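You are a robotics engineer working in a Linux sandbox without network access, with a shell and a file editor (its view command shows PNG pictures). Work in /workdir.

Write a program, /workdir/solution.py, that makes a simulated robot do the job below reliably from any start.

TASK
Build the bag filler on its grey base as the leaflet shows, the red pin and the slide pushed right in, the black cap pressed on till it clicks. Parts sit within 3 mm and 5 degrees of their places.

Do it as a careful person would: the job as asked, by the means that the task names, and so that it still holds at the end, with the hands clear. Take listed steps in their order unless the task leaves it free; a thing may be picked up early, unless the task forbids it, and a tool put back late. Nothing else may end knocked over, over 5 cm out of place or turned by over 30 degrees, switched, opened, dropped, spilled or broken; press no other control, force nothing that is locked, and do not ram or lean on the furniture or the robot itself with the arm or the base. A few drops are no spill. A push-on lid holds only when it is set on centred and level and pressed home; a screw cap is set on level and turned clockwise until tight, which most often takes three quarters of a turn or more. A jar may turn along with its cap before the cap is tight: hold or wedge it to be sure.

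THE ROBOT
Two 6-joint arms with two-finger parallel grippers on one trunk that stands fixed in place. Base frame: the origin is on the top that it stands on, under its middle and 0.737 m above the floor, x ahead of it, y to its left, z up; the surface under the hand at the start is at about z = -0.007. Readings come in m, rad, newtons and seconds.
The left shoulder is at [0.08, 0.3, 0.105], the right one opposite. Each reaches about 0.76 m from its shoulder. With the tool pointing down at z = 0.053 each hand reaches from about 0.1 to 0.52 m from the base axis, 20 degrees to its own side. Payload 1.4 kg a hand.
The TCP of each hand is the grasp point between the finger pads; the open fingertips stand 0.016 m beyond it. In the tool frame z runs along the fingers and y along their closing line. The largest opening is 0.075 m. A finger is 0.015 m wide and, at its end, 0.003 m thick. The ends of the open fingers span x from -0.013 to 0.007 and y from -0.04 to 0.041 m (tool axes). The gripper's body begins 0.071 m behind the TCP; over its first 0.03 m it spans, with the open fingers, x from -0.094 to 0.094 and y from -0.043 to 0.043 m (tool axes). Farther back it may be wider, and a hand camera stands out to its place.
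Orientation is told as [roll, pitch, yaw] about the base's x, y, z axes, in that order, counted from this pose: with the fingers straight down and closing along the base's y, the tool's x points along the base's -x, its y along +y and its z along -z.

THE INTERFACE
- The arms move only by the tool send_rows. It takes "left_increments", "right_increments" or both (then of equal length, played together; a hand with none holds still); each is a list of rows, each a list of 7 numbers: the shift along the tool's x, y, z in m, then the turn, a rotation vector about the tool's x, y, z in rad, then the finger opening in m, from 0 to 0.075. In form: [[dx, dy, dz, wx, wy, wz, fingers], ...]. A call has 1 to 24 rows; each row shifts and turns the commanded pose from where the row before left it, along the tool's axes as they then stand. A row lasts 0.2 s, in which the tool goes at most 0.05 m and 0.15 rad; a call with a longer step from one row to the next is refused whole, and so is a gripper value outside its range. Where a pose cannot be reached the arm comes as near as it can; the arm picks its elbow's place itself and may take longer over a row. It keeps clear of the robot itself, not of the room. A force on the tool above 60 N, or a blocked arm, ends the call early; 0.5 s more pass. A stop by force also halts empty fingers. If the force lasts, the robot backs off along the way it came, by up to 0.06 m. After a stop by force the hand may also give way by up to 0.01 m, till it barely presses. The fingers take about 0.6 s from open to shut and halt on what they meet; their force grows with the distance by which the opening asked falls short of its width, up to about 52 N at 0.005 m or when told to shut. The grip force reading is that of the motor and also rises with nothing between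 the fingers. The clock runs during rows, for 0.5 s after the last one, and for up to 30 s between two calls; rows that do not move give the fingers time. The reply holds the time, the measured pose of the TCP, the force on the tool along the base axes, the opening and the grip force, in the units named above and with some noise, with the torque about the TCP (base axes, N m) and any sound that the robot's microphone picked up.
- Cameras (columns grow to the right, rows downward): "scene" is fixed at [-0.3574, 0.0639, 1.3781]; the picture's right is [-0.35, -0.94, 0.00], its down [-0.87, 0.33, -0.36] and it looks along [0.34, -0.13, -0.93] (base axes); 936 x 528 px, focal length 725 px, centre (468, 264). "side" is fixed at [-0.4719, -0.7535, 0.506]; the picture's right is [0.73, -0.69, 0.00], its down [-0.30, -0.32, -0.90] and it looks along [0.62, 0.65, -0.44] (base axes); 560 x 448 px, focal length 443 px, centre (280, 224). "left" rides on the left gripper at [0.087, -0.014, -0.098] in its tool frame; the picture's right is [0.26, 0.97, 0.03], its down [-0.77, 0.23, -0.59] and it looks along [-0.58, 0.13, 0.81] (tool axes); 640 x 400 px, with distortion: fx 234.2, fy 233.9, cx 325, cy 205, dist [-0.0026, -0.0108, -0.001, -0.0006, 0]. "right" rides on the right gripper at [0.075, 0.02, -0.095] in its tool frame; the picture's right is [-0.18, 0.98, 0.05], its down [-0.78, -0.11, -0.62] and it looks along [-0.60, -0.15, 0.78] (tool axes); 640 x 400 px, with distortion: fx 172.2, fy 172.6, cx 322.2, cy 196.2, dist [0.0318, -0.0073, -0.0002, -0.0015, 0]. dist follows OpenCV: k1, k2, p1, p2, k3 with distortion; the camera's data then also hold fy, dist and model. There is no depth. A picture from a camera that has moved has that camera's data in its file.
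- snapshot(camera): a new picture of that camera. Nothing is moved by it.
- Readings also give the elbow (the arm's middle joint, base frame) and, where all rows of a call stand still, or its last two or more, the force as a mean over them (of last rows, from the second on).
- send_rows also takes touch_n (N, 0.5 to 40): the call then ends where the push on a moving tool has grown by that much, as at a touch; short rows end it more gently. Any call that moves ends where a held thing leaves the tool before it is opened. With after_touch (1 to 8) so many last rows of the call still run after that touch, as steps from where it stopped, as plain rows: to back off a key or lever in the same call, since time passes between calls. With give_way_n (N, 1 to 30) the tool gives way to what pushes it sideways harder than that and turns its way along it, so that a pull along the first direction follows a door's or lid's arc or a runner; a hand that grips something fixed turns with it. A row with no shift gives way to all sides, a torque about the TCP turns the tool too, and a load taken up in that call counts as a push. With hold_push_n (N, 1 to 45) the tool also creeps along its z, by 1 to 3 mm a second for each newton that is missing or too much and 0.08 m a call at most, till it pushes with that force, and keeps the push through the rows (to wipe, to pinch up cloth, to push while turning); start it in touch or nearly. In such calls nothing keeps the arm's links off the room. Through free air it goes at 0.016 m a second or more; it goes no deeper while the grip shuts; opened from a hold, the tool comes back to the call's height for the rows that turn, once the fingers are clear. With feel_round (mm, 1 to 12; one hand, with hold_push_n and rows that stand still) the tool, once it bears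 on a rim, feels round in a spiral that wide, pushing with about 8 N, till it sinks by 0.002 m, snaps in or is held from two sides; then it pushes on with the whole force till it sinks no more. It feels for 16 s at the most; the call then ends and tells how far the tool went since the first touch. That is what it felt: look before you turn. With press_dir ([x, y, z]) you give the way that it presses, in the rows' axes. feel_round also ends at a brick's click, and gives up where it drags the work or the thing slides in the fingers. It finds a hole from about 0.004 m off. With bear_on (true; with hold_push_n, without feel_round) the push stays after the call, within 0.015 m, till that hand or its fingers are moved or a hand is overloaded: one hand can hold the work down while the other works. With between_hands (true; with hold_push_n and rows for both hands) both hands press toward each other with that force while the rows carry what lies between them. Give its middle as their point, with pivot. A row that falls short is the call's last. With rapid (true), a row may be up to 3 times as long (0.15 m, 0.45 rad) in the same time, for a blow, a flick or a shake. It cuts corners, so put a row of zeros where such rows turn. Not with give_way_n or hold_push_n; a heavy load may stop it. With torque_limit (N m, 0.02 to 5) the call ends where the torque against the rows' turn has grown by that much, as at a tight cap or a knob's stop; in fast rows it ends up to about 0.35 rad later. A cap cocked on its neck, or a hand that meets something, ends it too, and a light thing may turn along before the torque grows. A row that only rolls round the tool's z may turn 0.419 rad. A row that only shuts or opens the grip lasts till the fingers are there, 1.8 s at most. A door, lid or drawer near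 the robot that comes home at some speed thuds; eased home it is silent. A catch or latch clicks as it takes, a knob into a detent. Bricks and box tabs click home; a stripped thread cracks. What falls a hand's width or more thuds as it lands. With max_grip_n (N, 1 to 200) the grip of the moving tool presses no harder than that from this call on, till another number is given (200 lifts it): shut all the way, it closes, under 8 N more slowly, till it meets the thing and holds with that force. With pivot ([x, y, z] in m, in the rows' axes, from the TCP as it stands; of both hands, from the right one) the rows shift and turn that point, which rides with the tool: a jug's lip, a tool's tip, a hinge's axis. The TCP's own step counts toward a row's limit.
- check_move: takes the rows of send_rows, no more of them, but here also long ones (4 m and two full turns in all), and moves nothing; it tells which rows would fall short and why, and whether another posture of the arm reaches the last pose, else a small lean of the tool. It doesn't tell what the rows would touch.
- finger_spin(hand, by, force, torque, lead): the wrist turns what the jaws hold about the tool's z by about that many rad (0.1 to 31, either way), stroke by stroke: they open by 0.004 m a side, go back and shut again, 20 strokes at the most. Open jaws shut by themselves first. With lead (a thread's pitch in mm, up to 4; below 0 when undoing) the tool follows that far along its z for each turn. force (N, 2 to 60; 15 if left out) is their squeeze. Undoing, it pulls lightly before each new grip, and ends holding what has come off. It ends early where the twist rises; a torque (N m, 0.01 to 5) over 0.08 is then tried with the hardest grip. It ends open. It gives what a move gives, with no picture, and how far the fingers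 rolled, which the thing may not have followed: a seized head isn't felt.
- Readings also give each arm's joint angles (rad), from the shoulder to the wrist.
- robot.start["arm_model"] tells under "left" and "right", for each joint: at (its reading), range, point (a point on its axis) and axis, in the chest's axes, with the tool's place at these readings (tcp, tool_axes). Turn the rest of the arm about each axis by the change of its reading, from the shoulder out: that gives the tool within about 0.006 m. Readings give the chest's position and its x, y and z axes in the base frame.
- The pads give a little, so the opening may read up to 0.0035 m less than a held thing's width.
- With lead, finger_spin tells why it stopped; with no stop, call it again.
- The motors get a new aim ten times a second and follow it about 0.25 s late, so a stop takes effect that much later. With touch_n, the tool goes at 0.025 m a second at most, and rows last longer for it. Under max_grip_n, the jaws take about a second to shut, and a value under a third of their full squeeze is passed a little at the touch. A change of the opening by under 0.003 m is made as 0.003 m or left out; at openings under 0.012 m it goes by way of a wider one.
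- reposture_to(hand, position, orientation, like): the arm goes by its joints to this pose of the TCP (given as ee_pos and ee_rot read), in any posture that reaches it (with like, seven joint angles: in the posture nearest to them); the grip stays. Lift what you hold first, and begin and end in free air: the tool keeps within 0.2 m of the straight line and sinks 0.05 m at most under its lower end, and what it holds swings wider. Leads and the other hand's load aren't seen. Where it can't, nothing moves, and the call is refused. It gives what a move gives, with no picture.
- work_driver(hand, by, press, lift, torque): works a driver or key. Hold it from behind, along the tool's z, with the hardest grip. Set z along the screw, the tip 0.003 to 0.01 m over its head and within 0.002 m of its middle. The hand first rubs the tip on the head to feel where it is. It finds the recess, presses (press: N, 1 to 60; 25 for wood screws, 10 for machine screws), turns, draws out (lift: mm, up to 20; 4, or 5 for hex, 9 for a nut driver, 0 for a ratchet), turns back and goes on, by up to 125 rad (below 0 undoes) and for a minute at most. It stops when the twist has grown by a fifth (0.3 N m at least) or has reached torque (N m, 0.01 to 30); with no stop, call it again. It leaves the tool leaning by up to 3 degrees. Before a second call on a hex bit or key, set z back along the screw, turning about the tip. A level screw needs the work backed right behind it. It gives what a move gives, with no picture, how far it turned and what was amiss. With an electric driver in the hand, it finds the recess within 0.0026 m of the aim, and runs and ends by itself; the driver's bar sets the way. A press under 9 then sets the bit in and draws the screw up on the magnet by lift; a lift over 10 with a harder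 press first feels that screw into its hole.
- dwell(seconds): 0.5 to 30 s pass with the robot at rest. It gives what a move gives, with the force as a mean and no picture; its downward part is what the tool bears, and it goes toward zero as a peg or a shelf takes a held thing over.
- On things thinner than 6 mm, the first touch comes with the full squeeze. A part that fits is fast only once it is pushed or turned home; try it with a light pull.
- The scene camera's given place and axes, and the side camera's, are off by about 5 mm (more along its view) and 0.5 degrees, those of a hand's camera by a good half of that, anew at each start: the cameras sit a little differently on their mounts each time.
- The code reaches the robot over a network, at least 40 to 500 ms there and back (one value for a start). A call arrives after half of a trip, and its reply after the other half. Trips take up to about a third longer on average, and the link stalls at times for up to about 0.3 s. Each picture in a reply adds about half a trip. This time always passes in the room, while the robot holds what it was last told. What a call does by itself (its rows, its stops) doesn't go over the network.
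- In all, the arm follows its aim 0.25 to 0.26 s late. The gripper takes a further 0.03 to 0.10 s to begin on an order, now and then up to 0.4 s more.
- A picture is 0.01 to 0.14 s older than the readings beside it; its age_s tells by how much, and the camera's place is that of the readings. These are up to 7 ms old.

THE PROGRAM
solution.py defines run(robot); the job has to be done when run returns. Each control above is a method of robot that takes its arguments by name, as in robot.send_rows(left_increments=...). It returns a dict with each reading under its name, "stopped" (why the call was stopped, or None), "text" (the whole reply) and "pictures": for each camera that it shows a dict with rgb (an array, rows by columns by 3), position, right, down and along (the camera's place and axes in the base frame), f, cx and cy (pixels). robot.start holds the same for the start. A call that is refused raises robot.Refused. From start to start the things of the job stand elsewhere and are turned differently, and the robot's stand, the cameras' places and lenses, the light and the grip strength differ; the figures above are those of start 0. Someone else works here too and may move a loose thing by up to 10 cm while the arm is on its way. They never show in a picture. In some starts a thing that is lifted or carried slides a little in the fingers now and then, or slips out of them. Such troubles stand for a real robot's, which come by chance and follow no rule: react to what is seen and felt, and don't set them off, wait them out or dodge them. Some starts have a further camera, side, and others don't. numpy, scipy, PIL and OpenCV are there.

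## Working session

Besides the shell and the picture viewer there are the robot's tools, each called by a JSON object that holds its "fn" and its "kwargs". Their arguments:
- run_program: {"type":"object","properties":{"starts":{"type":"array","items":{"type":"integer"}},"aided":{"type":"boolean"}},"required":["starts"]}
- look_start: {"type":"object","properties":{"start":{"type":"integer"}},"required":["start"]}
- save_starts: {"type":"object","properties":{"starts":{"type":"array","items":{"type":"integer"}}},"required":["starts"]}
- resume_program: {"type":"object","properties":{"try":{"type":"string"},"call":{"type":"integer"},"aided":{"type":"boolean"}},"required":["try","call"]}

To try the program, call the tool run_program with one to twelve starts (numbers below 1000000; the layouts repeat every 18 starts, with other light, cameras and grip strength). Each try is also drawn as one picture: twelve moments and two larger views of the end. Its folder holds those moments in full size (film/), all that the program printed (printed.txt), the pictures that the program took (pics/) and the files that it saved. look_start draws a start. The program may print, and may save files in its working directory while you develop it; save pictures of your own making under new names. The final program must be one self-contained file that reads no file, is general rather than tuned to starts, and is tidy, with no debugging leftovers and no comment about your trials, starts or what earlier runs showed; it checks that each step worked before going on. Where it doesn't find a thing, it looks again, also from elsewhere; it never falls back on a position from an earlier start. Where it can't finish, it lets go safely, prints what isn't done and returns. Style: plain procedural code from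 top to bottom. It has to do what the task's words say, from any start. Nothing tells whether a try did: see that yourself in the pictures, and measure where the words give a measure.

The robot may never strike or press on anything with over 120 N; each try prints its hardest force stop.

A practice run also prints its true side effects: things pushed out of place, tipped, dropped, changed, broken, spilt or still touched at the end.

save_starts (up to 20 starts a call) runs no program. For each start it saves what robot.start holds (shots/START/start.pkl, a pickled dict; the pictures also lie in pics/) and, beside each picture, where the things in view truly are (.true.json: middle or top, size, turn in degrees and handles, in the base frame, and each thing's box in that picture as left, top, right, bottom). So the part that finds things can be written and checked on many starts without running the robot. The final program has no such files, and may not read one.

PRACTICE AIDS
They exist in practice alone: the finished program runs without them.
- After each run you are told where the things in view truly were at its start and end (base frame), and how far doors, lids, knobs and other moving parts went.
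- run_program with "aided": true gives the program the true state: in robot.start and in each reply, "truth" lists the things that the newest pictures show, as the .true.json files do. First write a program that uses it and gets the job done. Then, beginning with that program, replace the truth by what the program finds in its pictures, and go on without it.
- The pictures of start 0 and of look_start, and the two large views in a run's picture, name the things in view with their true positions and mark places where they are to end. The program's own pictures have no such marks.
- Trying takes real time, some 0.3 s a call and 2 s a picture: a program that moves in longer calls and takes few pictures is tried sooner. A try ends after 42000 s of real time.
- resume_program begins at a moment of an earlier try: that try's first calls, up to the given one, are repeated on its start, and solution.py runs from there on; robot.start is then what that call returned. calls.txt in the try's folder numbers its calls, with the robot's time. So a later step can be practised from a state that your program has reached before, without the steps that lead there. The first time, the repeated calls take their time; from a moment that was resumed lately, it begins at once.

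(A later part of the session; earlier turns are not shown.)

```bash
cd /workdir/dev; cat order.txt; wc -l p*.py; cat p7_move.py
```

```text
p0_head p1_solids p2_parts p3_arm p3a_cam p4_world p5_fit p6_room p7_move p8_look p9_grips p10_find p10b_survey p11_steps p12_main
    13 p0_head.py
   265 p10_find.py
   136 p10b_survey.py
   382 p11_steps.py
    96 p12_main.py
   197 p1_solids.py
    80 p2_parts.py
    67 p3_arm.py
    49 p3a_cam.py
   188 p4_world.py
   150 p5_fit.py
   157 p6_room.py
   177 p7_move.py
    98 p8_look.py
   225 p9_grips.py
    13 path.py
  2293 total
# ---------------------------------------------------------------- moving

PARKED = np.array([0.0, -0.15, -0.85, 1.1, 0.0, 0.0])
LOOKOUT = np.array([0.0, -0.2, 0.0, 1.47, 0.0, 0.0])
HIGH = 0.22
STIFFNESS = np.array([80.0, 80, 80, 10, 10, 10])
MOST_SAG = spread(12, 12, 15, 4.5, 4.5, 4.5)
SHAKE = np.radians([0.4, 0.8, -0.8, 0.8, -0.5, 0.5])
FADING = np.array([1.6, 1.3, 1.1, 0.9, 0.7, 0.5, 0.3, 0])


def take_in(world, reply):
    world["reply"] = reply
    for sound in re.findall(r"\b(snap|click|pop)\b", reply["text"]):
        world["clicked"] = sound != "pop"
    for hand in HANDS:
        note_hand(world, hand, read_pose(reply, hand))
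        world["opening"][hand] = reply[hand + "_opening"]


def lose(world, name, how):
    """Notes where a part has left the fingers against the plan, and breaks off the work on it with a RuntimeError."""
    world["fallen"][name] = where(world, name)[:2, 3]
    forget(world, name)
    raise RuntimeError(f"the {name} {how}")


def check_holds(world):
    for hand in HANDS:
        if held_by(world, hand) and world["opening"][hand] < 0.5 * world["held width"]:
            lose(world, held_by(world, hand), "has slipped out of the fingers")


def aims_for(world, hand, joints, leads=0.0):
    """The poses to command for true joint angles, with these leads and the one that bears the held part."""
    held = held_by(world, hand)
    middle = apply(world["value"][held], BODY[held]["skin"].mean(0)) if held else np.zeros(3)
    leads = leads + torques_for(hand, joints, middle, UP * WEIGHT.get(held, 0)) / STIFFNESS
    return tool_pose(ROOT[hand], np.clip(joints - joint_error(world, hand) - droop(hand, joints) + leads, LOWEST, HIGHEST))


def shaking(sizes):
    """Leads that go to and fro from row to row, which keeps the joints from sticking."""
    return np.outer(sizes * (-1.0) ** np.arange(len(sizes)), SHAKE)


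def sag(world, hand):
    """How far the commanded pose lies beyond the one that should hold the hand where it is."""
    return between(aims_for(world, hand, true_joints(world, hand)), world["aim"][hand])


def row_lengths(steps):
    return np.maximum(np.linalg.norm(steps[:, :3], axis=1) / 0.045, np.linalg.norm(steps[:, 3:], axis=1) / 0.135)


def send(world, hand, aims):
    """Commands the poses, one a row, with further rows where a step is too long. Gives what was amiss, or None."""
    before = np.concatenate([world["aim"][hand][None], aims[:-1]])
    steps = between(before, aims)
    counts = (row_lengths(steps) / 1.05).astype(int) + 1
    aims = np.concatenate([nudged(pose, step * np.arange(1, count + 1)[:, None] / count)
                           for pose, step, count in zip(before, steps, counts)])
    for first in range(0, len(aims), 24):
        poses = np.concatenate([world["aim"][hand][None], aims[first:first + 24]])
        rows = np.c_[between(np.eye(4), inv(poses[:-1]) @ poses[1:]), np.full(len(poses) - 1, world["jaws"][hand])]
        try:
            reply = world["robot"].send_rows(**{hand + "_increments": rows.tolist()})
        except world["robot"].Refused:
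            return "refused"
        take_in(world, reply)
        amiss = reply["stopped"] or ("out of reach" if "out of reach" in reply["text"] else None)
        world["aim"][hand] = world["read"][hand] if amiss else poses[-1]
        check_holds(world)
        if amiss:
            return amiss
    return None


def paced(world, hand, legs, pace):
    """The poses to command, row by row, for legs that are dense lists of true joint angles. Rests between legs."""
    aims, last = [], world["aim"][hand]
    for leg in legs:
        poses = np.concatenate([last[None], aims_for(world, hand, leg)])
        steps = between(poses[:-1], poses[1:])
        lengths = row_lengths(steps)
        ends = np.cumsum(lengths + 1e-9)
        stops = np.linspace(0, ends[-1], int(ends[-1] / pace) + 2)[1:]
        index = np.minimum(np.searchsorted(ends, stops), len(ends) - 1)
        share = 1 - (ends[index] - stops) / (lengths[index] + 1e-9)
        aims += [last] * bool(aims) + list(nudged(poses[index], steps[index] * share[:, None]))
        last = aims[-1]
    return np.array(aims)


def straight(world, hand, end):
    """Joint angles along the tool's straight way to a pose."""
    start = where(world, hand)
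    return joints_for(root(world, hand), nudged(start, np.linspace(0, 1, 25)[1:, None] * between(start, end)))


def missed_by(world, hand, pose):
    """How far the hand is from the pose, with a degree counted as a millimetre and a half."""
    miss = between(where(world, hand), pose)
    return np.linalg.norm(miss * [1, 1, 1, 0.085, 0.085, 0.085])


def glide(world, hand, pose, within=1.5 * MM, pace=0.5):
    """Goes straight to the pose and settles there with a fading shake, making up for the sag. Tells whether it is there.

    The commanded pose is then reckoned without that sag, so that later moves make up for it too."""
    ahead = np.zeros(6)
    for count in range(1, 5):
        leg = straight(world, hand, pose)
        if not reachable(world, hand, leg).all():
            return False
        aims = np.concatenate([paced(world, hand, [leg], pace), aims_for(world, hand, leg[-1], shaking(FADING))])
        if send(world, hand, nudged(aims, ahead)):
            return False
        ahead += (np.clip(sag(world, hand), -MOST_SAG, MOST_SAG) - ahead) / np.sqrt(count)
        if missed_by(world, hand, pose) < within + MM * (count - 1):
            world["aim"][hand] = nudged(world["aim"][hand], -ahead)
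            return True
    return False


def set_jaws(world, hand, opening):
    if opening != world["jaws"][hand]:
        world["jaws"][hand] = opening
        send(world, hand, world["aim"][hand][None])


def travel(world, hand, goal, opening=None):
    """Takes the arm round all obstacles to the joint angles. Tells whether it got there.

    For a new opening, the fingers close before the move or open after it."""
    opening = world["jaws"][hand] if opening is None else opening
    set_jaws(world, hand, min(opening, world["jaws"][hand]))
    for _ in range(3):
        if (np.abs(sag(world, hand)) > MOST_SAG).any():
            world["aim"][hand] = nudged(world["aim"][hand], -sag(world, hand))
        corners = route(world, hand, goal)
        if corners is not None:
            legs = [densely(a, b) for a, b in zip(corners, corners[1:])]
            if not send(world, hand, paced(world, hand, legs, 1.0)):
                set_jaws(world, hand, opening)
                return True
    return False


def rise(world, hand):
    """Lifts the hand straight up over all loose things; it leans outward as far as the wrist needs."""
    start, joints = where(world, hand), true_joints(world, hand)
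    lean = max(0.0, joints[1:4].sum() - 1.22) * np.array([np.sin(joints[0]), -np.cos(joints[0]), 0])
    return start[2, 3] > HIGH or glide(world, hand, nudged(start, np.r_[0, 0, HIGH - start[2, 3], lean]), 0.02)


def park(world, hand):
    """Raises the arm and swings it away from the work, out of the other one's way. Tells whether it did."""
    now, options = true_joints(world, hand), PARKED + np.outer(np.arange(-4, 5) * 0.3, np.eye(6)[0])
    busy = np.linspace(shoulder(OTHER[hand]), where(world, "base")[:3, 3], 6)
    nearest = np.linalg.norm((tool_pose(root(world, hand), options)[:, None, :3, 3] - busy)[..., :2], axis=2).min(1)
    free = room(world, hand, options, carried_by(world, hand, 0.075), surroundings(world) + other_arm(world, hand))
    costs = 8 * np.maximum(0.3 - nearest, 0) + 200 * np.maximum(0.045 - free, 0) + 0.2 * np.abs(options[:, 0] - now[0])
    return any(np.abs(now - goal).max() < 0.1 or travel(world, hand, goal) for goal in options[np.argsort(costs)[:3]])


def exert(world, hand, poses, forces=np.zeros(3), point=np.zeros(3), shake=0.0):
    """Commands true tool poses, one a row, with the lead that makes a point of the tool press with the forces.

    Gives what was amiss, or None."""
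    joints = joints_for(root(world, hand), np.array(poses))
    if not reachable(world, hand, joints, -0.15).all():
        return "out of reach"
    leads = torques_for(hand, joints, point, forces) / STIFFNESS + shaking(shake * np.ones(len(poses)))
    return send(world, hand, aims_for(world, hand, joints, leads))
```

```bash
cd /workdir/dev; cat p10b_survey.py; cat p8_look.py
```

```text
# ---------------------------------------------------------------- keeping track of where things are

OVERHEAD = [(0, 0, 1), (-1, 0, 1)]
SWINGS = [(0, 0), (-0.75, -0.65), (-1.5, -1.3)], [(0.7, 0.75), (1.35, 1.5)]
SHEET_MARGIN = shift(0, -9 * MM, 0)  # the leaflet is found by its printed frame; its lower edge is this much nearer


def look_over(world, name):
    """A close picture of the thing where it is believed to be, or None; and whether it shows the thing."""
    view = look_at(world, HANDS, outline_of(world, name), OVERHEAD[name == "column":], 0.17 + BODY[name]["radius"] / 2)
    names = world["built"] if name == "base" else [name]
    slack = spread(6, 6, 3, 8, 8, 5) if name in world["fallen"] else spread(6, 6, 1, 1, 1, 5)
    if view and name in PARTS and top_under(world, where(world, name)[None, :3, 3])[0] == TOPS["board"]:
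        recognise(world, [view], ["board"], [unsure(world, "board", spread(8, 8, 0, 0, 0, 2))])
    if not view or not recognise(world, [view], names, [unsure(world, name, slack)]) or name in PARTS and sunk(world, name):
        return view, False
    rated = [(1.0, clear) for clear in usable(world, [view])]
    return view, has_colour(world, [view], name) and (not rated or evidence(name, rated, where(world, name))[0] > 0.45)


def next_spot(world, name, views, last, looked):
    """Where to look for a lost thing: by turns where little is seen near its last place, and where it seems to be."""
    views = usable(world, views)
    if len(looked) % 2 and views:
        spots = likely_tiles(world, name, views, PATCHES[name][0][2] * MM, 0.04)
    else:
        spots = apply(where(world, "table"), TOP[::6, ::6].reshape(-1, 3) + 0.015 * UP)
        spots = spots[gaps(surroundings(world, ["board", "base"])[:-1], spots[:, None], 0.0) > 0.01]
        seen = np.minimum(sum(clarity(view, spots)[1] for view in views), 1)
        spots = spots[np.argsort(0.07 * len(looked) * seen + np.linalg.norm(spots - last, axis=1))]
    return next((spot for spot in spots if all(np.linalg.norm((spot - other)[:2]) > 0.07 for other in looked)), last)


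def locate(world, name, views=()):
    """Makes sure by a close look of where the thing is, and searches for it if it is not there. Tells whether it is found."""
    views, looked, last = list(views), [], where(world, name)[:3, 3] * [1, 1, 0]
    for _ in range(14):
        if known(world, name):
            view, there = look_over(world, name)
            if there:
                world["doubtful"].discard(name)
                return True
            forget(world, name)
        else:
            looked.append(next_spot(world, name, views, last, looked))
            view = look_at(world, HANDS, looked[-1] + 0.03 * about_z(6)[:, :3, 0], OVERHEAD, 0.26)
        views += [view] * bool(view) + [see(world, "scene")]
        if find(world, name, views) > 0.9:
            world["doubtful"].discard(name)
    return False


def look_round(world, swings):
    """Pictures from high over the table, with the arms swung in turn. The left one minds a wall not yet seen."""
    views = []
    for pair in swings:
        for hand, swing in zip(HANDS, pair):
            joints = LOOKOUT + np.eye(6)[0] * (min(swing, 0) if hand == "left" and not known(world, "leaflet") else swing)
            if room(world, hand, joints[None], carried_by(world, hand, 0.075), surroundings(world))[0] < 0.025:
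                joints = LOOKOUT
            if travel(world, hand, joints):
                views.append(see(world, hand))
        views.append(see(world, "scene"))
    return views


def survey(world):
    """Finds all things, and the arms' errors with them. Gives the names of the parts that are not found."""
    for hand in HANDS:
        fit_fingers(world, {**view_of(world["robot"].start["pictures"][hand]), "camera": hand + " camera"}, hand)
    views = [see(world, "scene")]
    for hand in HANDS:
        rise(world, hand)
    for swings, enough in zip(SWINGS, (0.9, 0.6)):
        fresh = look_round(world, swings)
        views += fresh
        for name in ("hopper", "spout", "head", "lid"):
            if not known(world, name) and find(world, name, views, 0.8, 2):
                world["doubtful"].discard(name)
        for view in fresh:
            if view["camera"] != "scene camera" and placed(world):
                recognise(world, [view], [name for name in BODY if known(world, name)])
        for name in ("board", "leaflet"):
            if not known(world, name):
                find(world, name, views, enough)
    world["value"]["leaflet"] = world["value"]["leaflet"] @ SHEET_MARGIN
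    for name in ("base", "hopper", "spout", "head", "lid", "slide", "cover", "dish", "column", "cap", "pin"):
        if not known(world, name) and find(world, name, views) > 0.85 and name != "column":
            world["doubtful"].discard(name)
    doubtful = sorted(world["doubtful"], key=lambda name: -BODY[name]["corners"][:, 2].max())
    missing = [name for name in doubtful if not locate(world, name, views)]
    world.update(rightmost=min([pose[1, 3] for _, pose in placed(world)], default=0.0), wall=wall_offset(world))
    for hand in HANDS if known(world, "base") else ():
        park(world, OTHER[hand])
        for side in ((0, HANDS[hand], 1.5), (-1, 0, 0.8)):
            view = look_at(world, [hand], outline_of(world, "base"), [side], 0.24)
            if view and not see_work(world, view) and not locate(world, "base"):
                return missing + ["base"]
    return missing


def check_table(world):
    """Looks from afar whether the work and the loose parts still lie where they did, and finds those that don't."""
    views = usable(world, [see(world, "scene")])
    for name in ["base"] + loose_parts(world):
        pose = where(world, name)
        rated = best_views([past(view, name) for view in views], apply(pose, BODY[name]["middle"]), BODY[name]["radius"])
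        if rated and rated[0][0] > 0.6 and evidence(name, rated, pose)[0] < 0.25:
            locate(world, name)


def find_hole(world):
    """Turns the column's frame so that its cross hole runs along y, as close looks show. Tells whether they do."""
    near = np.stack(np.meshgrid([-1.5, 0, 1.5], 0, np.arange(-3, 3.1, 1.5)), -1).reshape(-1, 1, 3)
    darkness = np.full(2, np.nan)
    for rising in (0.6, 0.9, 0.4, 0.7):
        pose = where(world, "column")
        headings = np.pi / 4 + np.arange(4) * np.pi / 2 if np.isnan(darkness).sum() != 1 else np.pi * (np.isnan(darkness[0]) / 2 + np.arange(2))
        sides = (pose @ turn(2, headings))[:, :3, 0] + 0.7 * rising * UP
        view = look_at(world, HANDS, apply(pose, [(0, 0, 0.022), (0, 0, 0.04)]), sides, 0.15)
        if not view or not recognise(world, [view], ["column"]):
            continue
        camera = where(world, view["camera"])
        for i, face in enumerate(where(world, "column") @ about_z(4)):
            mouth = apply(face, [(0, 0.012, 0.022)])
            if unit(camera[:3, 3] - mouth) @ face[:3, 1] > 0.35 and unhidden(camera[:3, 3], mouth, blockers(world, view)):
                inner, outer = (np.log(sample(view["tone"], project(view, apply(inv(camera) @ face, points * MM))).mean(2))
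                                for points in (ring((0, 10, 22), radius, 1)[0] + near for radius in (1.7, 6)))
                darkness[i % 2] = np.fmax(darkness[i % 2], (np.quantile(outer, 0.25, axis=1) - inner.mean(1)).max())
        across = np.diff(np.nan_to_num(darkness, nan=0.05))[0]
        if abs(across) > 0.07:
            world["value"]["column"] = world["value"]["column"] @ turn(2, np.pi / 2 * (across > 0))
            return True
    return False


# ---------------------------------------------------------------- looking

SHINY = ("dish", "cover")


def see(world, camera):
    view = {**view_of(world["robot"].snapshot(camera=camera)["pictures"][camera]), "camera": camera + " camera"}
    if camera in HANDS:
        note_hand(world, camera, view["pose"] @ inv(world["mount"][camera]))
    return {**view, "read": dict(world["read"])}


def unsure(world, name, slack, moved=np.zeros(3), about=None):
    """A copy of the world in which the thing has moved so far along its parent's axes, give or take the slack."""
    changed = at_readings(world, world["read"])
    changed["value"][name] = shift(moved) @ world["value"][name]
    doubt(changed, name, slack, about)
    return changed


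def sunk(world, name):
    """Whether the part seems to lie deep in the base or the table; other edges must then have passed for its own."""
    ground = [(BODY["base"], where(world, "base")), (TABLE, where(world, "table") @ shift(0, 0, -4 * MM))]
    return gaps(ground, apply(where(world, name), BODY[name]["inside"]), 0.0) < -4.5 * MM


def recognise(world, views, names, others=()):
    """Corrects the beliefs by the pictures if they show these things about where they should be. Tells whether.

    The others are worlds in which something has moved; one of them wins where it fits clearly better."""
    results, enough = [], 0.43 if names[0] in SHINY else 0.48
    for fitted in [world, *others]:
        matches = []
        for view in views:
            match, after = fit(at_readings(fitted, view["read"]), view, shapes_of(names))
            matches.append(max(match, 0.3))
            fitted = after if match >= enough - 0.07 else fitted
        seen = max(matches) >= enough and not (names[0] in SHINY and sunk(fitted, names[0]))
        results.append((seen, sum(matches) - 0.05 * bool(results), fitted))
    seen, _, fitted = max(results, key=lambda result: result[:2])
    if seen:
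        world.update(at_readings(fitted, world["read"]))
    return seen


def see_work(world, view):
    """Finds what is built so far, which may have been shifted. Tells whether the picture shows it."""
    return recognise(world, [view], world["built"], [unsure(world, "base", spread(far, far, 0, 0, 0, 3)) for far in (6, 32)])


def viewpoint(world, hand, points, sides, far, avoid):
    """Joint angles from which the camera sees the points well, from about so far off toward one of the sides.

    Gives their cost too, which is inf where there are none."""
    dice, target, count = world["dice"], points.mean(0), 6000
    joints = dice.uniform([0, 0, 0, 0.1, -1.3, -1.7], [0, 0, 0, 1.9, 1.3, 1.7], (count, 6))
    joints[:, 0] = np.arctan2(*(target - shoulder(hand))[1::-1])
    axes, mount = tool_pose(root(world, hand), joints)[:, :3, :3], world["value"][hand + " camera"]
    rays = axes @ mount[:3, :3] @ unit(np.array([0, -0.3, 1]))
    spans = far * np.exp(dice.uniform(-0.15, 1.0, count))
    joints = joints_for(root(world, hand), pose_of(axes, target - rays * spans[:, None] - axes @ mount[:3, 3]))
    costs = (8 * (1 - (-rays @ unit(np.array(sides, float)).T).max(1)) + 3 * np.abs(np.log(spans / far))
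             + 0.12 * np.abs(joints - true_joints(world, hand)).sum(1))
    order = np.flatnonzero(reachable(world, hand, joints, 0.08))
    order, best = order[np.argsort(costs[order])], []
    things, carried = surroundings(world) + other_arm(world, hand), hand_balls(world, hand, 0.075)
    while len(order) and len(best) < 30:
        some, order = order[:200], order[200:]
        free = np.minimum(room(world, hand, joints[some], carried, things + avoid), headroom(world, hand, joints[some], carried))
        best += list(some[free > 0.025][:40])
    for i in best:
        tool = tool_pose(root(world, hand), joints[i])
        eye = (tool @ mount)[:3, 3]
        costs[i] += 5 * (1 - unhidden(eye, points + 0.02 * unit(eye - points), things + gripper(tool, 0.075)).mean())
    return min([(costs[i], joints[i]) for i in best], key=lambda pair: pair[0], default=(np.inf, None))


def outline_of(world, name):
    return apply(where(world, name), thinned(BODY[name]["skin"], BODY[name]["radius"] / 2))


def look_at(world, hands, points, sides, far, avoid=()):
    """A picture of the points by whichever of these hands is empty and can take it best, or None.

    Before a poor view is put up with, an idle arm that may be in the way is parked."""
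    hands = [hand for hand in hands if not held_by(world, hand)]
    idle = [OTHER[hand] for hand in hands if not held_by(world, OTHER[hand])]
    for worst, in_the_way in [(6.0, [])] * bool(idle) + [(np.inf, idle)]:
        for hand in in_the_way:
            park(world, hand)
        options = [(*viewpoint(world, hand, points, sides, far, list(avoid)), hand) for hand in hands]
        log(" viewpoints", worst, np.array([option[0] for option in options]))
        for cost, joints, hand in sorted(options, key=lambda option: option[0]):
            if cost < worst and travel(world, hand, joints, 0.075):
                return see(world, hand)
    return None
```

```bash
cd /workdir/dev; cat p11_steps.py p12_main.py
```

```text
# ---------------------------------------------------------------- taking and setting down

PADS = np.array([0, 0, 0.008])


def rest_on(world, name, parent, pose, deviations):
    """Makes the thing ride on the parent, and takes in that it lies in this pose there, within the deviations."""
    attach(world, name, parent)
    learn(world, errors_of(name), between(world["value"][name], pose), deviations)


def squeeze(world, hand, name, grip):
    """Shuts the fingers on the part, which centres it between them. Tells whether they hold it."""
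    set_jaws(world, hand, 0.0)
    if not -4 * MM < world["opening"][hand] - grip["width"] < 3 * MM:
        if world["opening"][hand] < grip["width"] / 2:
            forget(world, name)
        return False
    attach(world, name, hand)
    world["held width"] = world["opening"][hand]
    doubt(world, name, spread(0.7, 3, 0.7, 4, 1.5, 4), PADS)
    held = world["value"][name]
    grip_now = held @ grip["pose"]
    rows = np.array([np.r_[0, 1, 0, np.cross(PADS - held[:3, 3], (0, 1, 0))], np.eye(6)[3], np.eye(6)[5]])
    learn(world, rows @ errors_of(name), np.array([-apply(grip_now, PADS)[1], -grip_now[2, 1], grip_now[0, 1]]), [0.4 * MM, 0.015, 0.015])
    return True


def see_held(world, views, name):
    """Finds how the part lies between the fingers, where it may have slid. Tells whether the pictures show it."""
    fall = DOWN @ where(world, world["parent"][name])[:3, :3] * [1, 0, 1]
    doubt(world, name, spread(0.7, 0.15, 0.7, 0.4, 2, 0.4), PADS)
    slid = [unsure(world, name, spread(3.5, 0.3, 3.5, 1, 7, 1), far * MM * fall, PADS) for far in (2, 14, 27)]
    return recognise(world, views, [name], slid)


def soundly_held(world, name, plan):
    """Whether both pads still bear on the part."""
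    pads = np.array([(0, side * plan["grip"]["width"] / 2, 0.009) for side in FINGER])
    return (abs(world["opening"][plan["hand"]] - plan["grip"]["width"]) < 4 * MM
            and distance(BODY[name], apply(inv(world["value"][name]), pads)).max() < 3 * MM)


def clings(world, hand, name, held):
    """Whether the part, which was held in this pose, has stayed on one of the opened fingers."""
    view, matches = see(world, hand), []
    for side in FINGER:
        trial, moved = at_readings(world, world["read"]), side * (world["opening"][hand] - world["held width"]) / 2
        believe(trial, name, hand, shift(0, moved, 0) @ held, spread(1, 1, 1, 1.5, 1.5, 1.5))
        matches.append(fit(trial, view, shapes_of([name]))[0])
    log(" clings?", np.array(matches) * 100, fit(world, view, shapes_of([name]))[0] * 100)
    return max(matches) > 0.58 and max(matches) > fit(world, view, shapes_of([name]))[0] + 0.15


def let_go(world, hand, opening, parent="table"):
    """Eases the arm, opens the hand and draws it back. A part that comes along is put back and wiped off the finger."""
    name, start = held_by(world, hand), where(world, hand)
    held = world["value"].get(name)
    send(world, hand, np.array([world["read"][hand]] * 2))
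    if name:
        attach(world, name, parent)
        doubt(world, name, spread(1, 1, 1, 1.5, 1.5, 1.5))
    set_jaws(world, hand, opening)
    glide(world, hand, where(world, hand) @ BACK, 0.012, 0.4)
    for force in (18, 24, 30):
        if not (name and clings(world, hand, name, held)):
            break
        glide(world, hand, start, 3 * MM, 0.3)
        exert(world, hand, [start] * 12, np.outer(np.sin(np.linspace(0, np.pi, 12)), force * DOWN), PADS, 0.5)
        glide(world, hand, start @ BACK, 0.012, 0.4)


def approach(world, hand, pose, opening):
    """Travels to a little above the pose, so that the arm's sag does no harm. Tells whether it got there."""
    joints = joints_for(root(world, hand), pose)
    return reachable(world, hand, joints) and any(travel(world, hand, joints - raised * np.eye(6)[1], opening)
                                                  for raised in (0.04, 0.015))


def pick(world, name, plan):
    """Takes the part as planned and lifts it. Tells whether the hand has it."""
    hand, grip, parent = plan["hand"], plan["grip"], world["parent"][name]
    world["value"][name] = world["value"][name] @ plan["twist"]
    if not approach(world, hand, where(world, name) @ grip["pose"] @ BACK, grip["opening"]):
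        return False
    for back in (0.045, 0.022):
        glide(world, hand, where(world, name) @ grip["pose"] @ shift(0, 0, -back), 4 * MM)
        if not recognise(world, [see(world, hand)], [name], [unsure(world, name, spread(6, 6, 0.5, 0.5, 0.5, 5))]):
            glide(world, hand, where(world, name) @ grip["pose"] @ BACK, 8 * MM)
            return False
    if glide(world, hand, where(world, name) @ grip["pose"], pace=0.3) and squeeze(world, hand, name, grip):
        plan["origin"], start = where(world, name), where(world, hand)
        glide(world, hand, shift(plan["lift"]) @ start, 8 * MM, 0.3)
        view = see(world, hand)
        if see_held(world, [view], name) or not edge_pieces(world, view, shapes_of([name])):
            return True
        glide(world, hand, shift(0.05 * plan["lift"]) @ start, 3 * MM, 0.2)
    let_go(world, hand, grip["opening"], parent)
    return False


def bring(world, name, hand, pose):
    """Carries the part to the pose, and looks on the way whether it has slid. Tells whether it is there."""
    park(world, OTHER[hand])
    for raised in (0.13, 0):
        joints = joints_for(root(world, hand), pose @ inv(world["value"][name])) - raised * np.eye(6)[1]
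        there = reachable(world, hand, joints) and travel(world, hand, joints)
        if there and raised:
            see_held(world, [see(world, hand)], name)
    return there


def set_down(world, name, plan):
    """Puts the held part on the planned spot, or on another, or back where it came from, or else on what is under it."""
    hand, lift = plan["hand"], UP * 0.04
    for spots in (plan["spots"], free_spots(world, name), plan["origin"][None], free_spots(world, name, True)):
        spot = destination(world, name, plan, spots, lift) if len(spots) else None
        if spot is not None and bring(world, name, hand, shift(0.7 * lift) @ spot):
            see_held(world, [see(world, hand)], name)
            tool = spot @ inv(world["value"][name])
            glide(world, hand, shift(0, 0, 0.012) @ tool)
            exert(world, hand, [shift(0, 0, z * MM) @ tool for z in np.linspace(10, -4, 8)], shake=FADING / 2)
            return let_go(world, hand, plan["grip"]["opening"])
    for _ in range(5):
        gap = room(world, hand, true_joints(world, hand)[None], carried_by(world, hand, 0.075), surroundings(world))[0]
        glide(world, hand, shift(0, 0, -max(gap, 0)) @ where(world, hand), 5 * MM)
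    let_go(world, hand, plan["grip"]["opening"])
    lose(world, name, "had to be set down where it was")


# ---------------------------------------------------------------- putting a part in its place

def mouth_of(world, name, plan):
    """The pose of the part's leading end as it begins to enter, and how deep it goes in from there while it is held."""
    part, goal, way = PARTS[name], goal_of(world, name), way_out(world, name)
    entry = goal @ plan["short"]
    depth = part["depth"] - (entry - goal)[:3, 3] @ way
    return shift(way * depth) @ entry @ shift(part["tip"]), depth


def tool_for(world, name, plan, height):
    """The tool pose that holds the part's leading end so far out from the mouth of its place."""
    return shift(way_out(world, name) * height) @ mouth_of(world, name, plan)[0] @ inv(world["value"][name] @ shift(PARTS[name]["tip"]))


def height_over(world, name, plan):
    """How far the part's leading end is out from the mouth of its place."""
    return (apply(where(world, name), PARTS[name]["tip"]) - mouth_of(world, name, plan)[0][:3, 3]) @ way_out(world, name)


def sight(world, name, plan):
    """Looks at the held part and at its place with both hands' cameras. Tells whether both are where they should be."""
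    hand = plan["hand"]
    glide(world, hand, tool_for(world, name, plan, 0.7 * HOVER), 3 * MM)
    views = [see(world, hand)]
    seen = int(see_work(world, views[0]))
    for _ in range(2 - seen):
        mouth, depth = mouth_of(world, name, plan)
        points = mouth[:3, 3] + np.outer([-0.005, 0.015], way_out(world, name))
        across = unit(np.cross((where(world, views[0]["camera"]) - mouth)[:3, 3], UP))
        seated = tool_for(world, name, plan, -depth)
        avoid = (gripper(seated, 0.075) + gripper(seated @ BACK, 0.075) + [(BODY[name], goal_of(world, name))]
                 + [(CAMERA, pose @ world["mount"][hand]) for pose in (seated, seated @ BACK)])
        view = look_at(world, [OTHER[hand]], points, [across + 0.4 * UP, -across + 0.4 * UP], 0.15, avoid)
        if view and see_work(world, view):
            views, seen = [view] + views, seen + 1
    if not seen:
        locate(world, "base")
        return False
    return see_held(world, views, name) and missed_by(world, hand, tool_for(world, name, plan, 0.7 * HOVER)) < 0.03


def insert(world, name, plan, attempt):
    """Enters one edge of the leaning part, draws it against the wall, rights it and works it in. Tells whether it is."""
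    hand, part, way = plan["hand"], PARTS[name], way_out(world, name)
    mouth, depth = mouth_of(world, name, plan)
    grip = world["value"][name] @ shift(part["tip"])
    sides = part["sides"] @ where(world, "base")[:3, :3].T * np.sign(part["reach"])
    toward = sides[np.argsort(sides @ (mouth[:3, 3] - shoulder(hand)))[attempt % len(sides)]]
    axis, offset = np.cross(way, toward) * np.sign(part["reach"]) * part["lean"], part["lean"] * 0.033

    def poses(start, end, count):
        """From one to another height, shift toward the wall and share of the lean."""
        return [nudged(mouth, np.r_[way * up + toward * aside, axis * lean]) @ inv(grip)
                for up, aside, lean in np.linspace(start, end, count)]

    above = abs(part["reach"]) * part["lean"] + 4 * MM
    if not glide(world, hand, poses((above, -offset, 1), (0, 0, 0), 1)[0], 0.8 * MM):
        log(" unsteady", off_goal(world, name))
        return False
    log(" hover", off_goal(world, name))
    down, drag, point, rising = -2.5 * way, 0.6 * toward, grip[:3, 3], np.linspace(0, 1, 8)[:, None]
    exert(world, hand, poses((above, -offset, 1), (-4 * MM, -offset, 1), 10), shake=0.8)
    log(" touch", off_goal(world, name))
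    if part["lean"]:
        level = height_over(world, name, plan)
        exert(world, hand, poses((level - 2 * MM, -offset, 1), (level - MM, MM, 1), 8), (0.6 * down + drag) * rising, point, 0.8)
        log(" drag ", off_goal(world, name))
        level = height_over(world, name, plan)
        exert(world, hand, poses((level - MM, MM, 1), (level - 2 * MM, 0.5 * MM, -0.15), 12), 0.8 * down + drag, point, 0.8)
        log(" erect", off_goal(world, name))
    for force in (0.4, 1, 2, 4):
        level = height_over(world, name, plan)
        end = max(level - 0.03 if level < -3 * MM else level - 6 * MM, -depth - MM)
        exert(world, hand, poses((level - MM, 0, 0), (end, 0, 0), 12), force * down, point, 0.8)
        if name == "pin":
            see_work(world, see(world, hand))
        log(" push ", off_goal(world, name), world["reply"][hand + "_wrist_force"])
        gained = level - height_over(world, name, plan)
        if level - gained < 1 * MM - depth or (gained < 1 * MM and level > -3 * MM):
            break
    exert(world, hand, [where(world, hand)] * 6, 0.6 * down, point, FADING[2:] / 2)
    log(" relax", off_goal(world, name))
    return level - gained + depth < min(8 * MM, 0.6 * depth)


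def deliver(world, name, plan):
    """Puts the held part in its place and lets go of it; where this grip won't do, it is set down instead."""
    hand = plan["hand"]
    for attempt in range(0 if len(plan["spots"]) else 5):
        entry = destination(world, name, plan, *entries(world, name))
        if entry is None or not soundly_held(world, name, plan):
            log("grip won't do", entry is None)
            break
        plan["short"] = inv(goal_of(world, name)) @ entry
        hover = tool_for(world, name, plan, HOVER)
        if missed_by(world, hand, hover) > 0.025 and not bring(world, name, hand, hover @ world["value"][name]):
            log("not brought")
            break
        if sight(world, name, plan):
            if insert(world, name, plan, attempt):
                return let_go(world, hand, plan["grip"]["opening"], PARTS[name]["parent"])
            out = way_out(world, name) * (HOVER - height_over(world, name, plan))
            glide(world, hand, shift(out) @ where(world, hand), 6 * MM, 0.2)
    log("set down")
    if "short" in plan:
        world["failed"][hand].append(tool_for(world, name, plan, -mouth_of(world, name, plan)[1]))
    set_down(world, name, plan)


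# ---------------------------------------------------------------- checking a part and pushing it home

def misfit(world, name):
    """How far the part is out of its place, in shares of what may pass."""
    part, pose, goal, middle = PARTS[name], where(world, name), goal_of(world, name), BODY[name]["middle"]
    offsets = inv(goal @ part["turns"]) @ pose
    offset = offsets[np.trace(offsets, axis1=1, axis2=2).argmax()]
    angles = between(np.eye(4), offset)[3:5 if len(part["turns"]) > 4 else 6]
    limits = (2.6 - np.abs(part["push"]) * (1.0 if part["force"] else 0.6)) * MM
    return max(np.abs((apply(offset, middle) - middle) / limits).max(), np.linalg.norm(angles) / np.radians(4))


def inspect(world, name, views, slack):
    """Finds how the part lies at its place. Tells whether the pictures show it there."""
    views = [view for view in views if view and see_work(world, view)]
    raised = where(world, PARTS[name]["parent"])[:3, :3].T @ way_out(world, name) * PARTS[name]["depth"] / 2
    others = [unsure(world, name, slack), unsure(world, name, 2 * slack, raised)]
    return bool(views) and recognise(world, views, [name], others) and has_colour(world, views, name)


def side_view(world, name, hands):
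    """A picture of the part from across the way that it is pushed in."""
    sides = (where(world, "base") @ about_z(2 if name in ("pin", "slide") else 8))[:, :3, 0] + 0.6 * UP
    button = apply(where(world, name), PARTS[name]["button"] + np.outer([0, 0.008], PARTS[name]["push"]))
    return look_at(world, hands, button if PARTS[name]["force"] else outline_of(world, name), sides, 0.13 + BODY[name]["radius"] / 2)


def press_options(world, hand, name, wrists):
    """For each set of wrist angles: the cost of pushing with them, the fingers' touching point, and the joint angles at
    the end and at the start of the push."""
    part = PARTS[name]
    start, end = apply(where(world, name), part["button"]), apply(goal_of(world, name), part["button"])
    direction = goal_of(world, name)[:3, :3] @ part["push"]
    swing = np.arctan2(*(end - shoulder(hand))[1::-1])
    axes = tool_pose(root(world, hand), np.c_[np.tile([swing, 0, 0], (len(wrists), 1)), wrists])[:, :3, :3]
    inward = direction @ axes
    tips = (np.tanh(inward * [5, 5, 0]) * [6, 2.5, 0] + [0, 0, 16]) * MM
    joints = joints_for(root(world, hand), np.array([pose_of(axes, point - (axes @ tips[..., None])[..., 0])
                                        for point in (end, start - 0.02 * direction)]))
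    leads = torques_for(hand, joints[0], tips, part["force"] * direction) / STIFFNESS
    spare = joint_room(np.array([joints[0], joints[1], joints[0] + leads]) - joint_error(world, hand)).min(0)
    costs = (2 * (1 - inward[:, 2]) + 6 * np.abs(leads[:, 3:]).sum(1) + 8 * np.abs(leads[:, :3]).sum(1)
             + 3 * np.maximum(0.25 - spare, 0) + ((joints[0] / [4, 3, 9, 9, 2.5, 3.5]) ** 2).sum(1))
    return np.where((spare > 0.04) & (inward[:, 2] > 0.3), costs, np.inf), tips, joints


def plan_press(world, hand, name):
    """The best way for the shut fingertips to push the part home: its cost, the tool's last pose, the touching point."""
    carried, plan = hand_balls(world, hand, 0.0), {"hand": hand, "cost": np.inf}
    wrists = world["dice"].uniform([0.1, -1.3, -1.8], [2.4, 1.3, 1.8], (6000, 3))
    for width in (0.12, 0.04, 0):
        costs, tips, joints = press_options(world, hand, name, wrists)
        best = np.argsort(costs)[:min(900, np.isfinite(costs).sum())]
        if not len(best):
            break
        tools = tool_pose(root(world, hand), joints[0, best])
        free = np.minimum(*[room(world, hand, stage[best], carried, surroundings(world, [name])) for stage in joints])
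        beside = gaps([(BODY[name], goal_of(world, name))], apply(tools, carried[carried[:, 2] < 0.005, :3]), 0.0)
        costs = costs[best] + 2 * shortage(free, 0.012) + failure_costs(world, hand, tools)
        costs[np.minimum(free, beside) < 2 * MM] = np.inf
        if costs.min() < plan["cost"]:
            plan.update(cost=costs.min(), tool=tools[costs.argmin()], tip=tips[best[costs.argmin()]])
        wrists = wrists[best[costs.argmin()]] + world["dice"].normal(0, width, (500, 3)) * [1, 1, 2]
    return plan


def press(world, name, plan, force):
    """Pushes the part home with the shut fingertips, harder and harder, until it clicks or the force is reached.

    Tells whether the push could be made as planned."""
    part, hand, axes, tip = PARTS[name], plan["hand"], plan["tool"][:3, :3], plan["tip"]
    direction = goal_of(world, name)[:3, :3] @ part["push"]

    def touching(pose, gap):
        return pose_of(axes, apply(pose, part["button"]) - axes @ tip - gap * direction)

    if not (park(world, OTHER[hand]) and approach(world, hand, touching(where(world, name), 0.02), 0.0)):
        log("no press")
        return False
    glide(world, hand, shift(0, 0, 4 * MM) @ touching(where(world, name), 0.015), 4 * MM)
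    view = see(world, hand)
    see_work(world, view)
    recognise(world, [view], [name])
    start, end = touching(where(world, name), 0.005), touching(goal_of(world, name), 0)
    if missed_by(world, hand, start) > 0.03 or not glide(world, hand, start, 0.8 * MM):
        log("press unsteady")
        return False
    before = 0
    log(" press", hand, plan["cost"], direction @ axes, between(end, where(world, hand)) * U)
    amiss = exert(world, hand, nudged(start, np.linspace(0, 1, 12)[:, None] * between(start, end)), shake=0.8)
    while before < force and not amiss and not world["clicked"]:
        log("   ", before, between(end, where(world, hand)) * U, world["reply"][hand + "_wrist_force"])
        forces = np.linspace(before, min(before + (8 if before < 30 else 4), force), 6)
        amiss, before = exert(world, hand, [end] * 6, np.outer(forces, direction), tip, 0.5), forces[-1]
    log("   ", before, between(end, where(world, hand)) * U, world["reply"][hand + "_wrist_force"])
    if not amiss:
        exert(world, hand, [end] * 6, np.outer(np.linspace(before, 0, 6), direction), tip)
    glide(world, hand, shift(0, 0, 5 * MM) @ touching(goal_of(world, name), 0.025), 8 * MM)
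    along = np.abs(part["pose"][:3, :3] @ part["push"])
    believe(world, name, part["parent"], part["pose"], spread(*(0.7 + 2 * along), 1, 1, 1))
    doubt(world, "base", spread(1, 1, 0, 0, 0, 0.7))
    return not amiss


def push_home(world, name):
    """Presses the part until it clicks, if it is the cap, or else is seen to be right in. Tells whether it is."""
    part = PARTS[name]
    along, rear = np.abs(part["pose"][:3, :3] @ part["push"]), (part["button"] + BODY[name]["middle"]) / 2
    for attempt in range(4):
        aside = np.cross(apply(inv(goal_of(world, name)) @ where(world, name), rear) - rear, part["push"])
        plan = min([plan_press(world, hand, name) for hand in HANDS], key=lambda option: option["cost"])
        if np.linalg.norm(aside) > 6 * MM or not np.isfinite(plan["cost"]):
            log("no push", aside, plan["cost"])
            break
        if not press(world, name, plan, part["force"] + 1.5 * attempt):
            world["failed"][plan["hand"]].append(plan["tool"])
        seen = inspect(world, name, [side_view(world, name, HANDS)], spread(*(0.5 + 4 * along), 1, 1, 1))
        log("pressed", off_goal(world, name), misfit(world, name))
        if world["clicked"] if name == "cap" else seen and misfit(world, name) < 0.85 + 0.2 * attempt:
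            return True
    return False


def seat(world, name, hands, leeway):
    """Checks the part at its place, first from where these hands are, and pushes it home where it has to be.

    Tells whether it sits right."""
    slack, pushed = spread(2, 4, 2, 2, 2, 2) if name == "pin" else spread(4, 4, 4, 6, 6, 6), PARTS[name]["force"] > 0
    doubt(world, "base", spread(0.7, 0.7, 0, 0, 0, 0.3))
    seen = inspect(world, name, [see(world, hand) for hand in hands], slack)
    for hand in HANDS:
        log("let go", seen, off_goal(world, name), misfit(world, name))
        if not seen or (misfit(world, name) > 1 and not pushed):
            doubt(world, name, slack / 4)
            seen |= inspect(world, name, [side_view(world, name, [hand])], slack)
    if name == "cap" and world["clicked"]:
        return True
    if not seen:
        forget(world, name)
    return seen and (push_home(world, name) if pushed else misfit(world, name) < leeway)


# ---------------------------------------------------------------- the job

def plan_step(world, name):
    """The part to move next and the plan for that: this one, or first a loose one that is much in its way."""
    seed = world["dice"].integers(1000)
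    plan = plan_carry({**world, "dice": np.random.default_rng(seed)}, name)
    ends = np.array([where(world, name), goal_of(world, name)])[:, :3, 3]
    options = [(plan["cost"], name, plan)]
    for other in loose_parts(world) if plan["cost"] > 7.5 else ():
        if other != name and gaps([(BODY[other], where(world, other))], ends, 0.0, 0.2) < 0.11:
            without = {**at_readings(world, world["read"]), "dice": np.random.default_rng(seed)}
            forget(without, other)
            cost = plan_carry(without, name)["cost"] + 1
            if cost < plan["cost"]:
                aside = plan_carry(world, other, ends)
                options.append((cost + 0.3 * aside["cost"], other, aside))
    return min(options, key=lambda option: option[0])[1:]


def move_on(world, name):
    """Takes one part, and puts it in its place, on a spot for a better grip, or out of this one's way.

    Tells whether it stayed in the fingers. One that slips out over its place is taken to have fallen into it."""
    moved, plan = plan_step(world, name)
    log(moved, plan["hand"], f'cost {plan["cost"]:.1f}', "spots", len(plan["spots"]), inv(plan["grip"]["pose"])[:3, 3] * 1e3, plan["grip"]["pose"][:3, 2], plan["grip"]["pose"][:3, 1])
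    part, hand, tool, kept = PARTS[name], plan["hand"], where(world, moved) @ plan["twist"] @ plan["grip"]["pose"], True
    try:
        if np.isfinite(plan["cost"]) and park(world, OTHER[hand]) and pick(world, moved, plan):
            deliver(world, moved, plan)
        else:
            world["failed"][hand].append(tool)
    except RuntimeError as trouble:
        print(trouble)
        log(trouble)
        kept, off = False, np.linalg.norm((where(world, name) - goal_of(world, name))[:2, 3])
        if moved == name and off < 0.03 + part["depth"] * (name == "pin"):
            believe(world, name, part["parent"], part["pose"], spread(2, 2, 2, 3, 3, 3))
            world["doubtful"].discard(name)
    if moved != name:
        locate(world, moved)
    return kept


def build_in(world, name):
    """Works at the part until it sits in its place. Tells whether it does."""
    part = PARTS[name]
    world.update(failed={hand: [] for hand in HANDS}, clicked=False)
    for attempt in range(12):
        if world["parent"][name] == "table":
            check_table(world)
            if not known(world, "base") or not locate(world, name):
                return False
            if name == "column" and not find_hole(world):
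                continue
        kept = move_on(world, name)
        if world["parent"][name] != "table" and seat(world, name, HANDS if kept else (), min(1 + 0.15 * attempt, 1.6)):
            rest_on(world, name, part["parent"], part["pose"], spread(1, 1, 0.5, 0.7, 0.7, 1))
            world["built"].append(name)
            return True
    return False


def still_home(world, name):
    """Looks again whether a built part sits in its place, and puts it right if it doesn't. Tells whether it does."""
    part = PARTS[name]
    slack = spread(*(3 * np.abs(part["pose"][:3, :3] @ part["push"])), 0, 0, 0) if part["force"] else spread(4, 4, 2, 4, 4, 5)
    for hands, leeway in ((HANDS, 1), (["left"], 1.2), (["right"], 1.4)):
        believe(world, name, part["parent"], part["pose"], spread(0.7, 0.7, 0.4, 0.7, 0.7, 0.7) + slack / 3 * bool(part["force"]))
        if inspect(world, name, [side_view(world, name, hands)], slack) and misfit(world, name) < leeway:
            log("still", name, off_goal(world, name), misfit(world, name))
            return True
        log("NOT still", name, off_goal(world, name), misfit(world, name))
        if part["force"]:
            return push_home(world, name)
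    world["built"].remove(name)
    forget(world, name)
    return build_in(world, name)


def build(world):
    """Does the job. Gives the names of the parts that are not in place."""
    for name in survey(world):
        print(f"the {name} was not found at first")
    for name in PARTS:
        if not (known(world, "base") and build_in(world, name) and (name != "pin" or still_home(world, "dish"))):
            return [name for name in PARTS if name not in world["built"]]
    return [name for name in ("pin", "slide") if not still_home(world, name)]


def run(robot):
    world = new_world(robot)
    undone = build(world)
    for hand in HANDS:
        if not park(world, hand):
            rise(world, hand)
    print("not in place: " + ", ".join(undone) if undone else "the bag filler is built")
```

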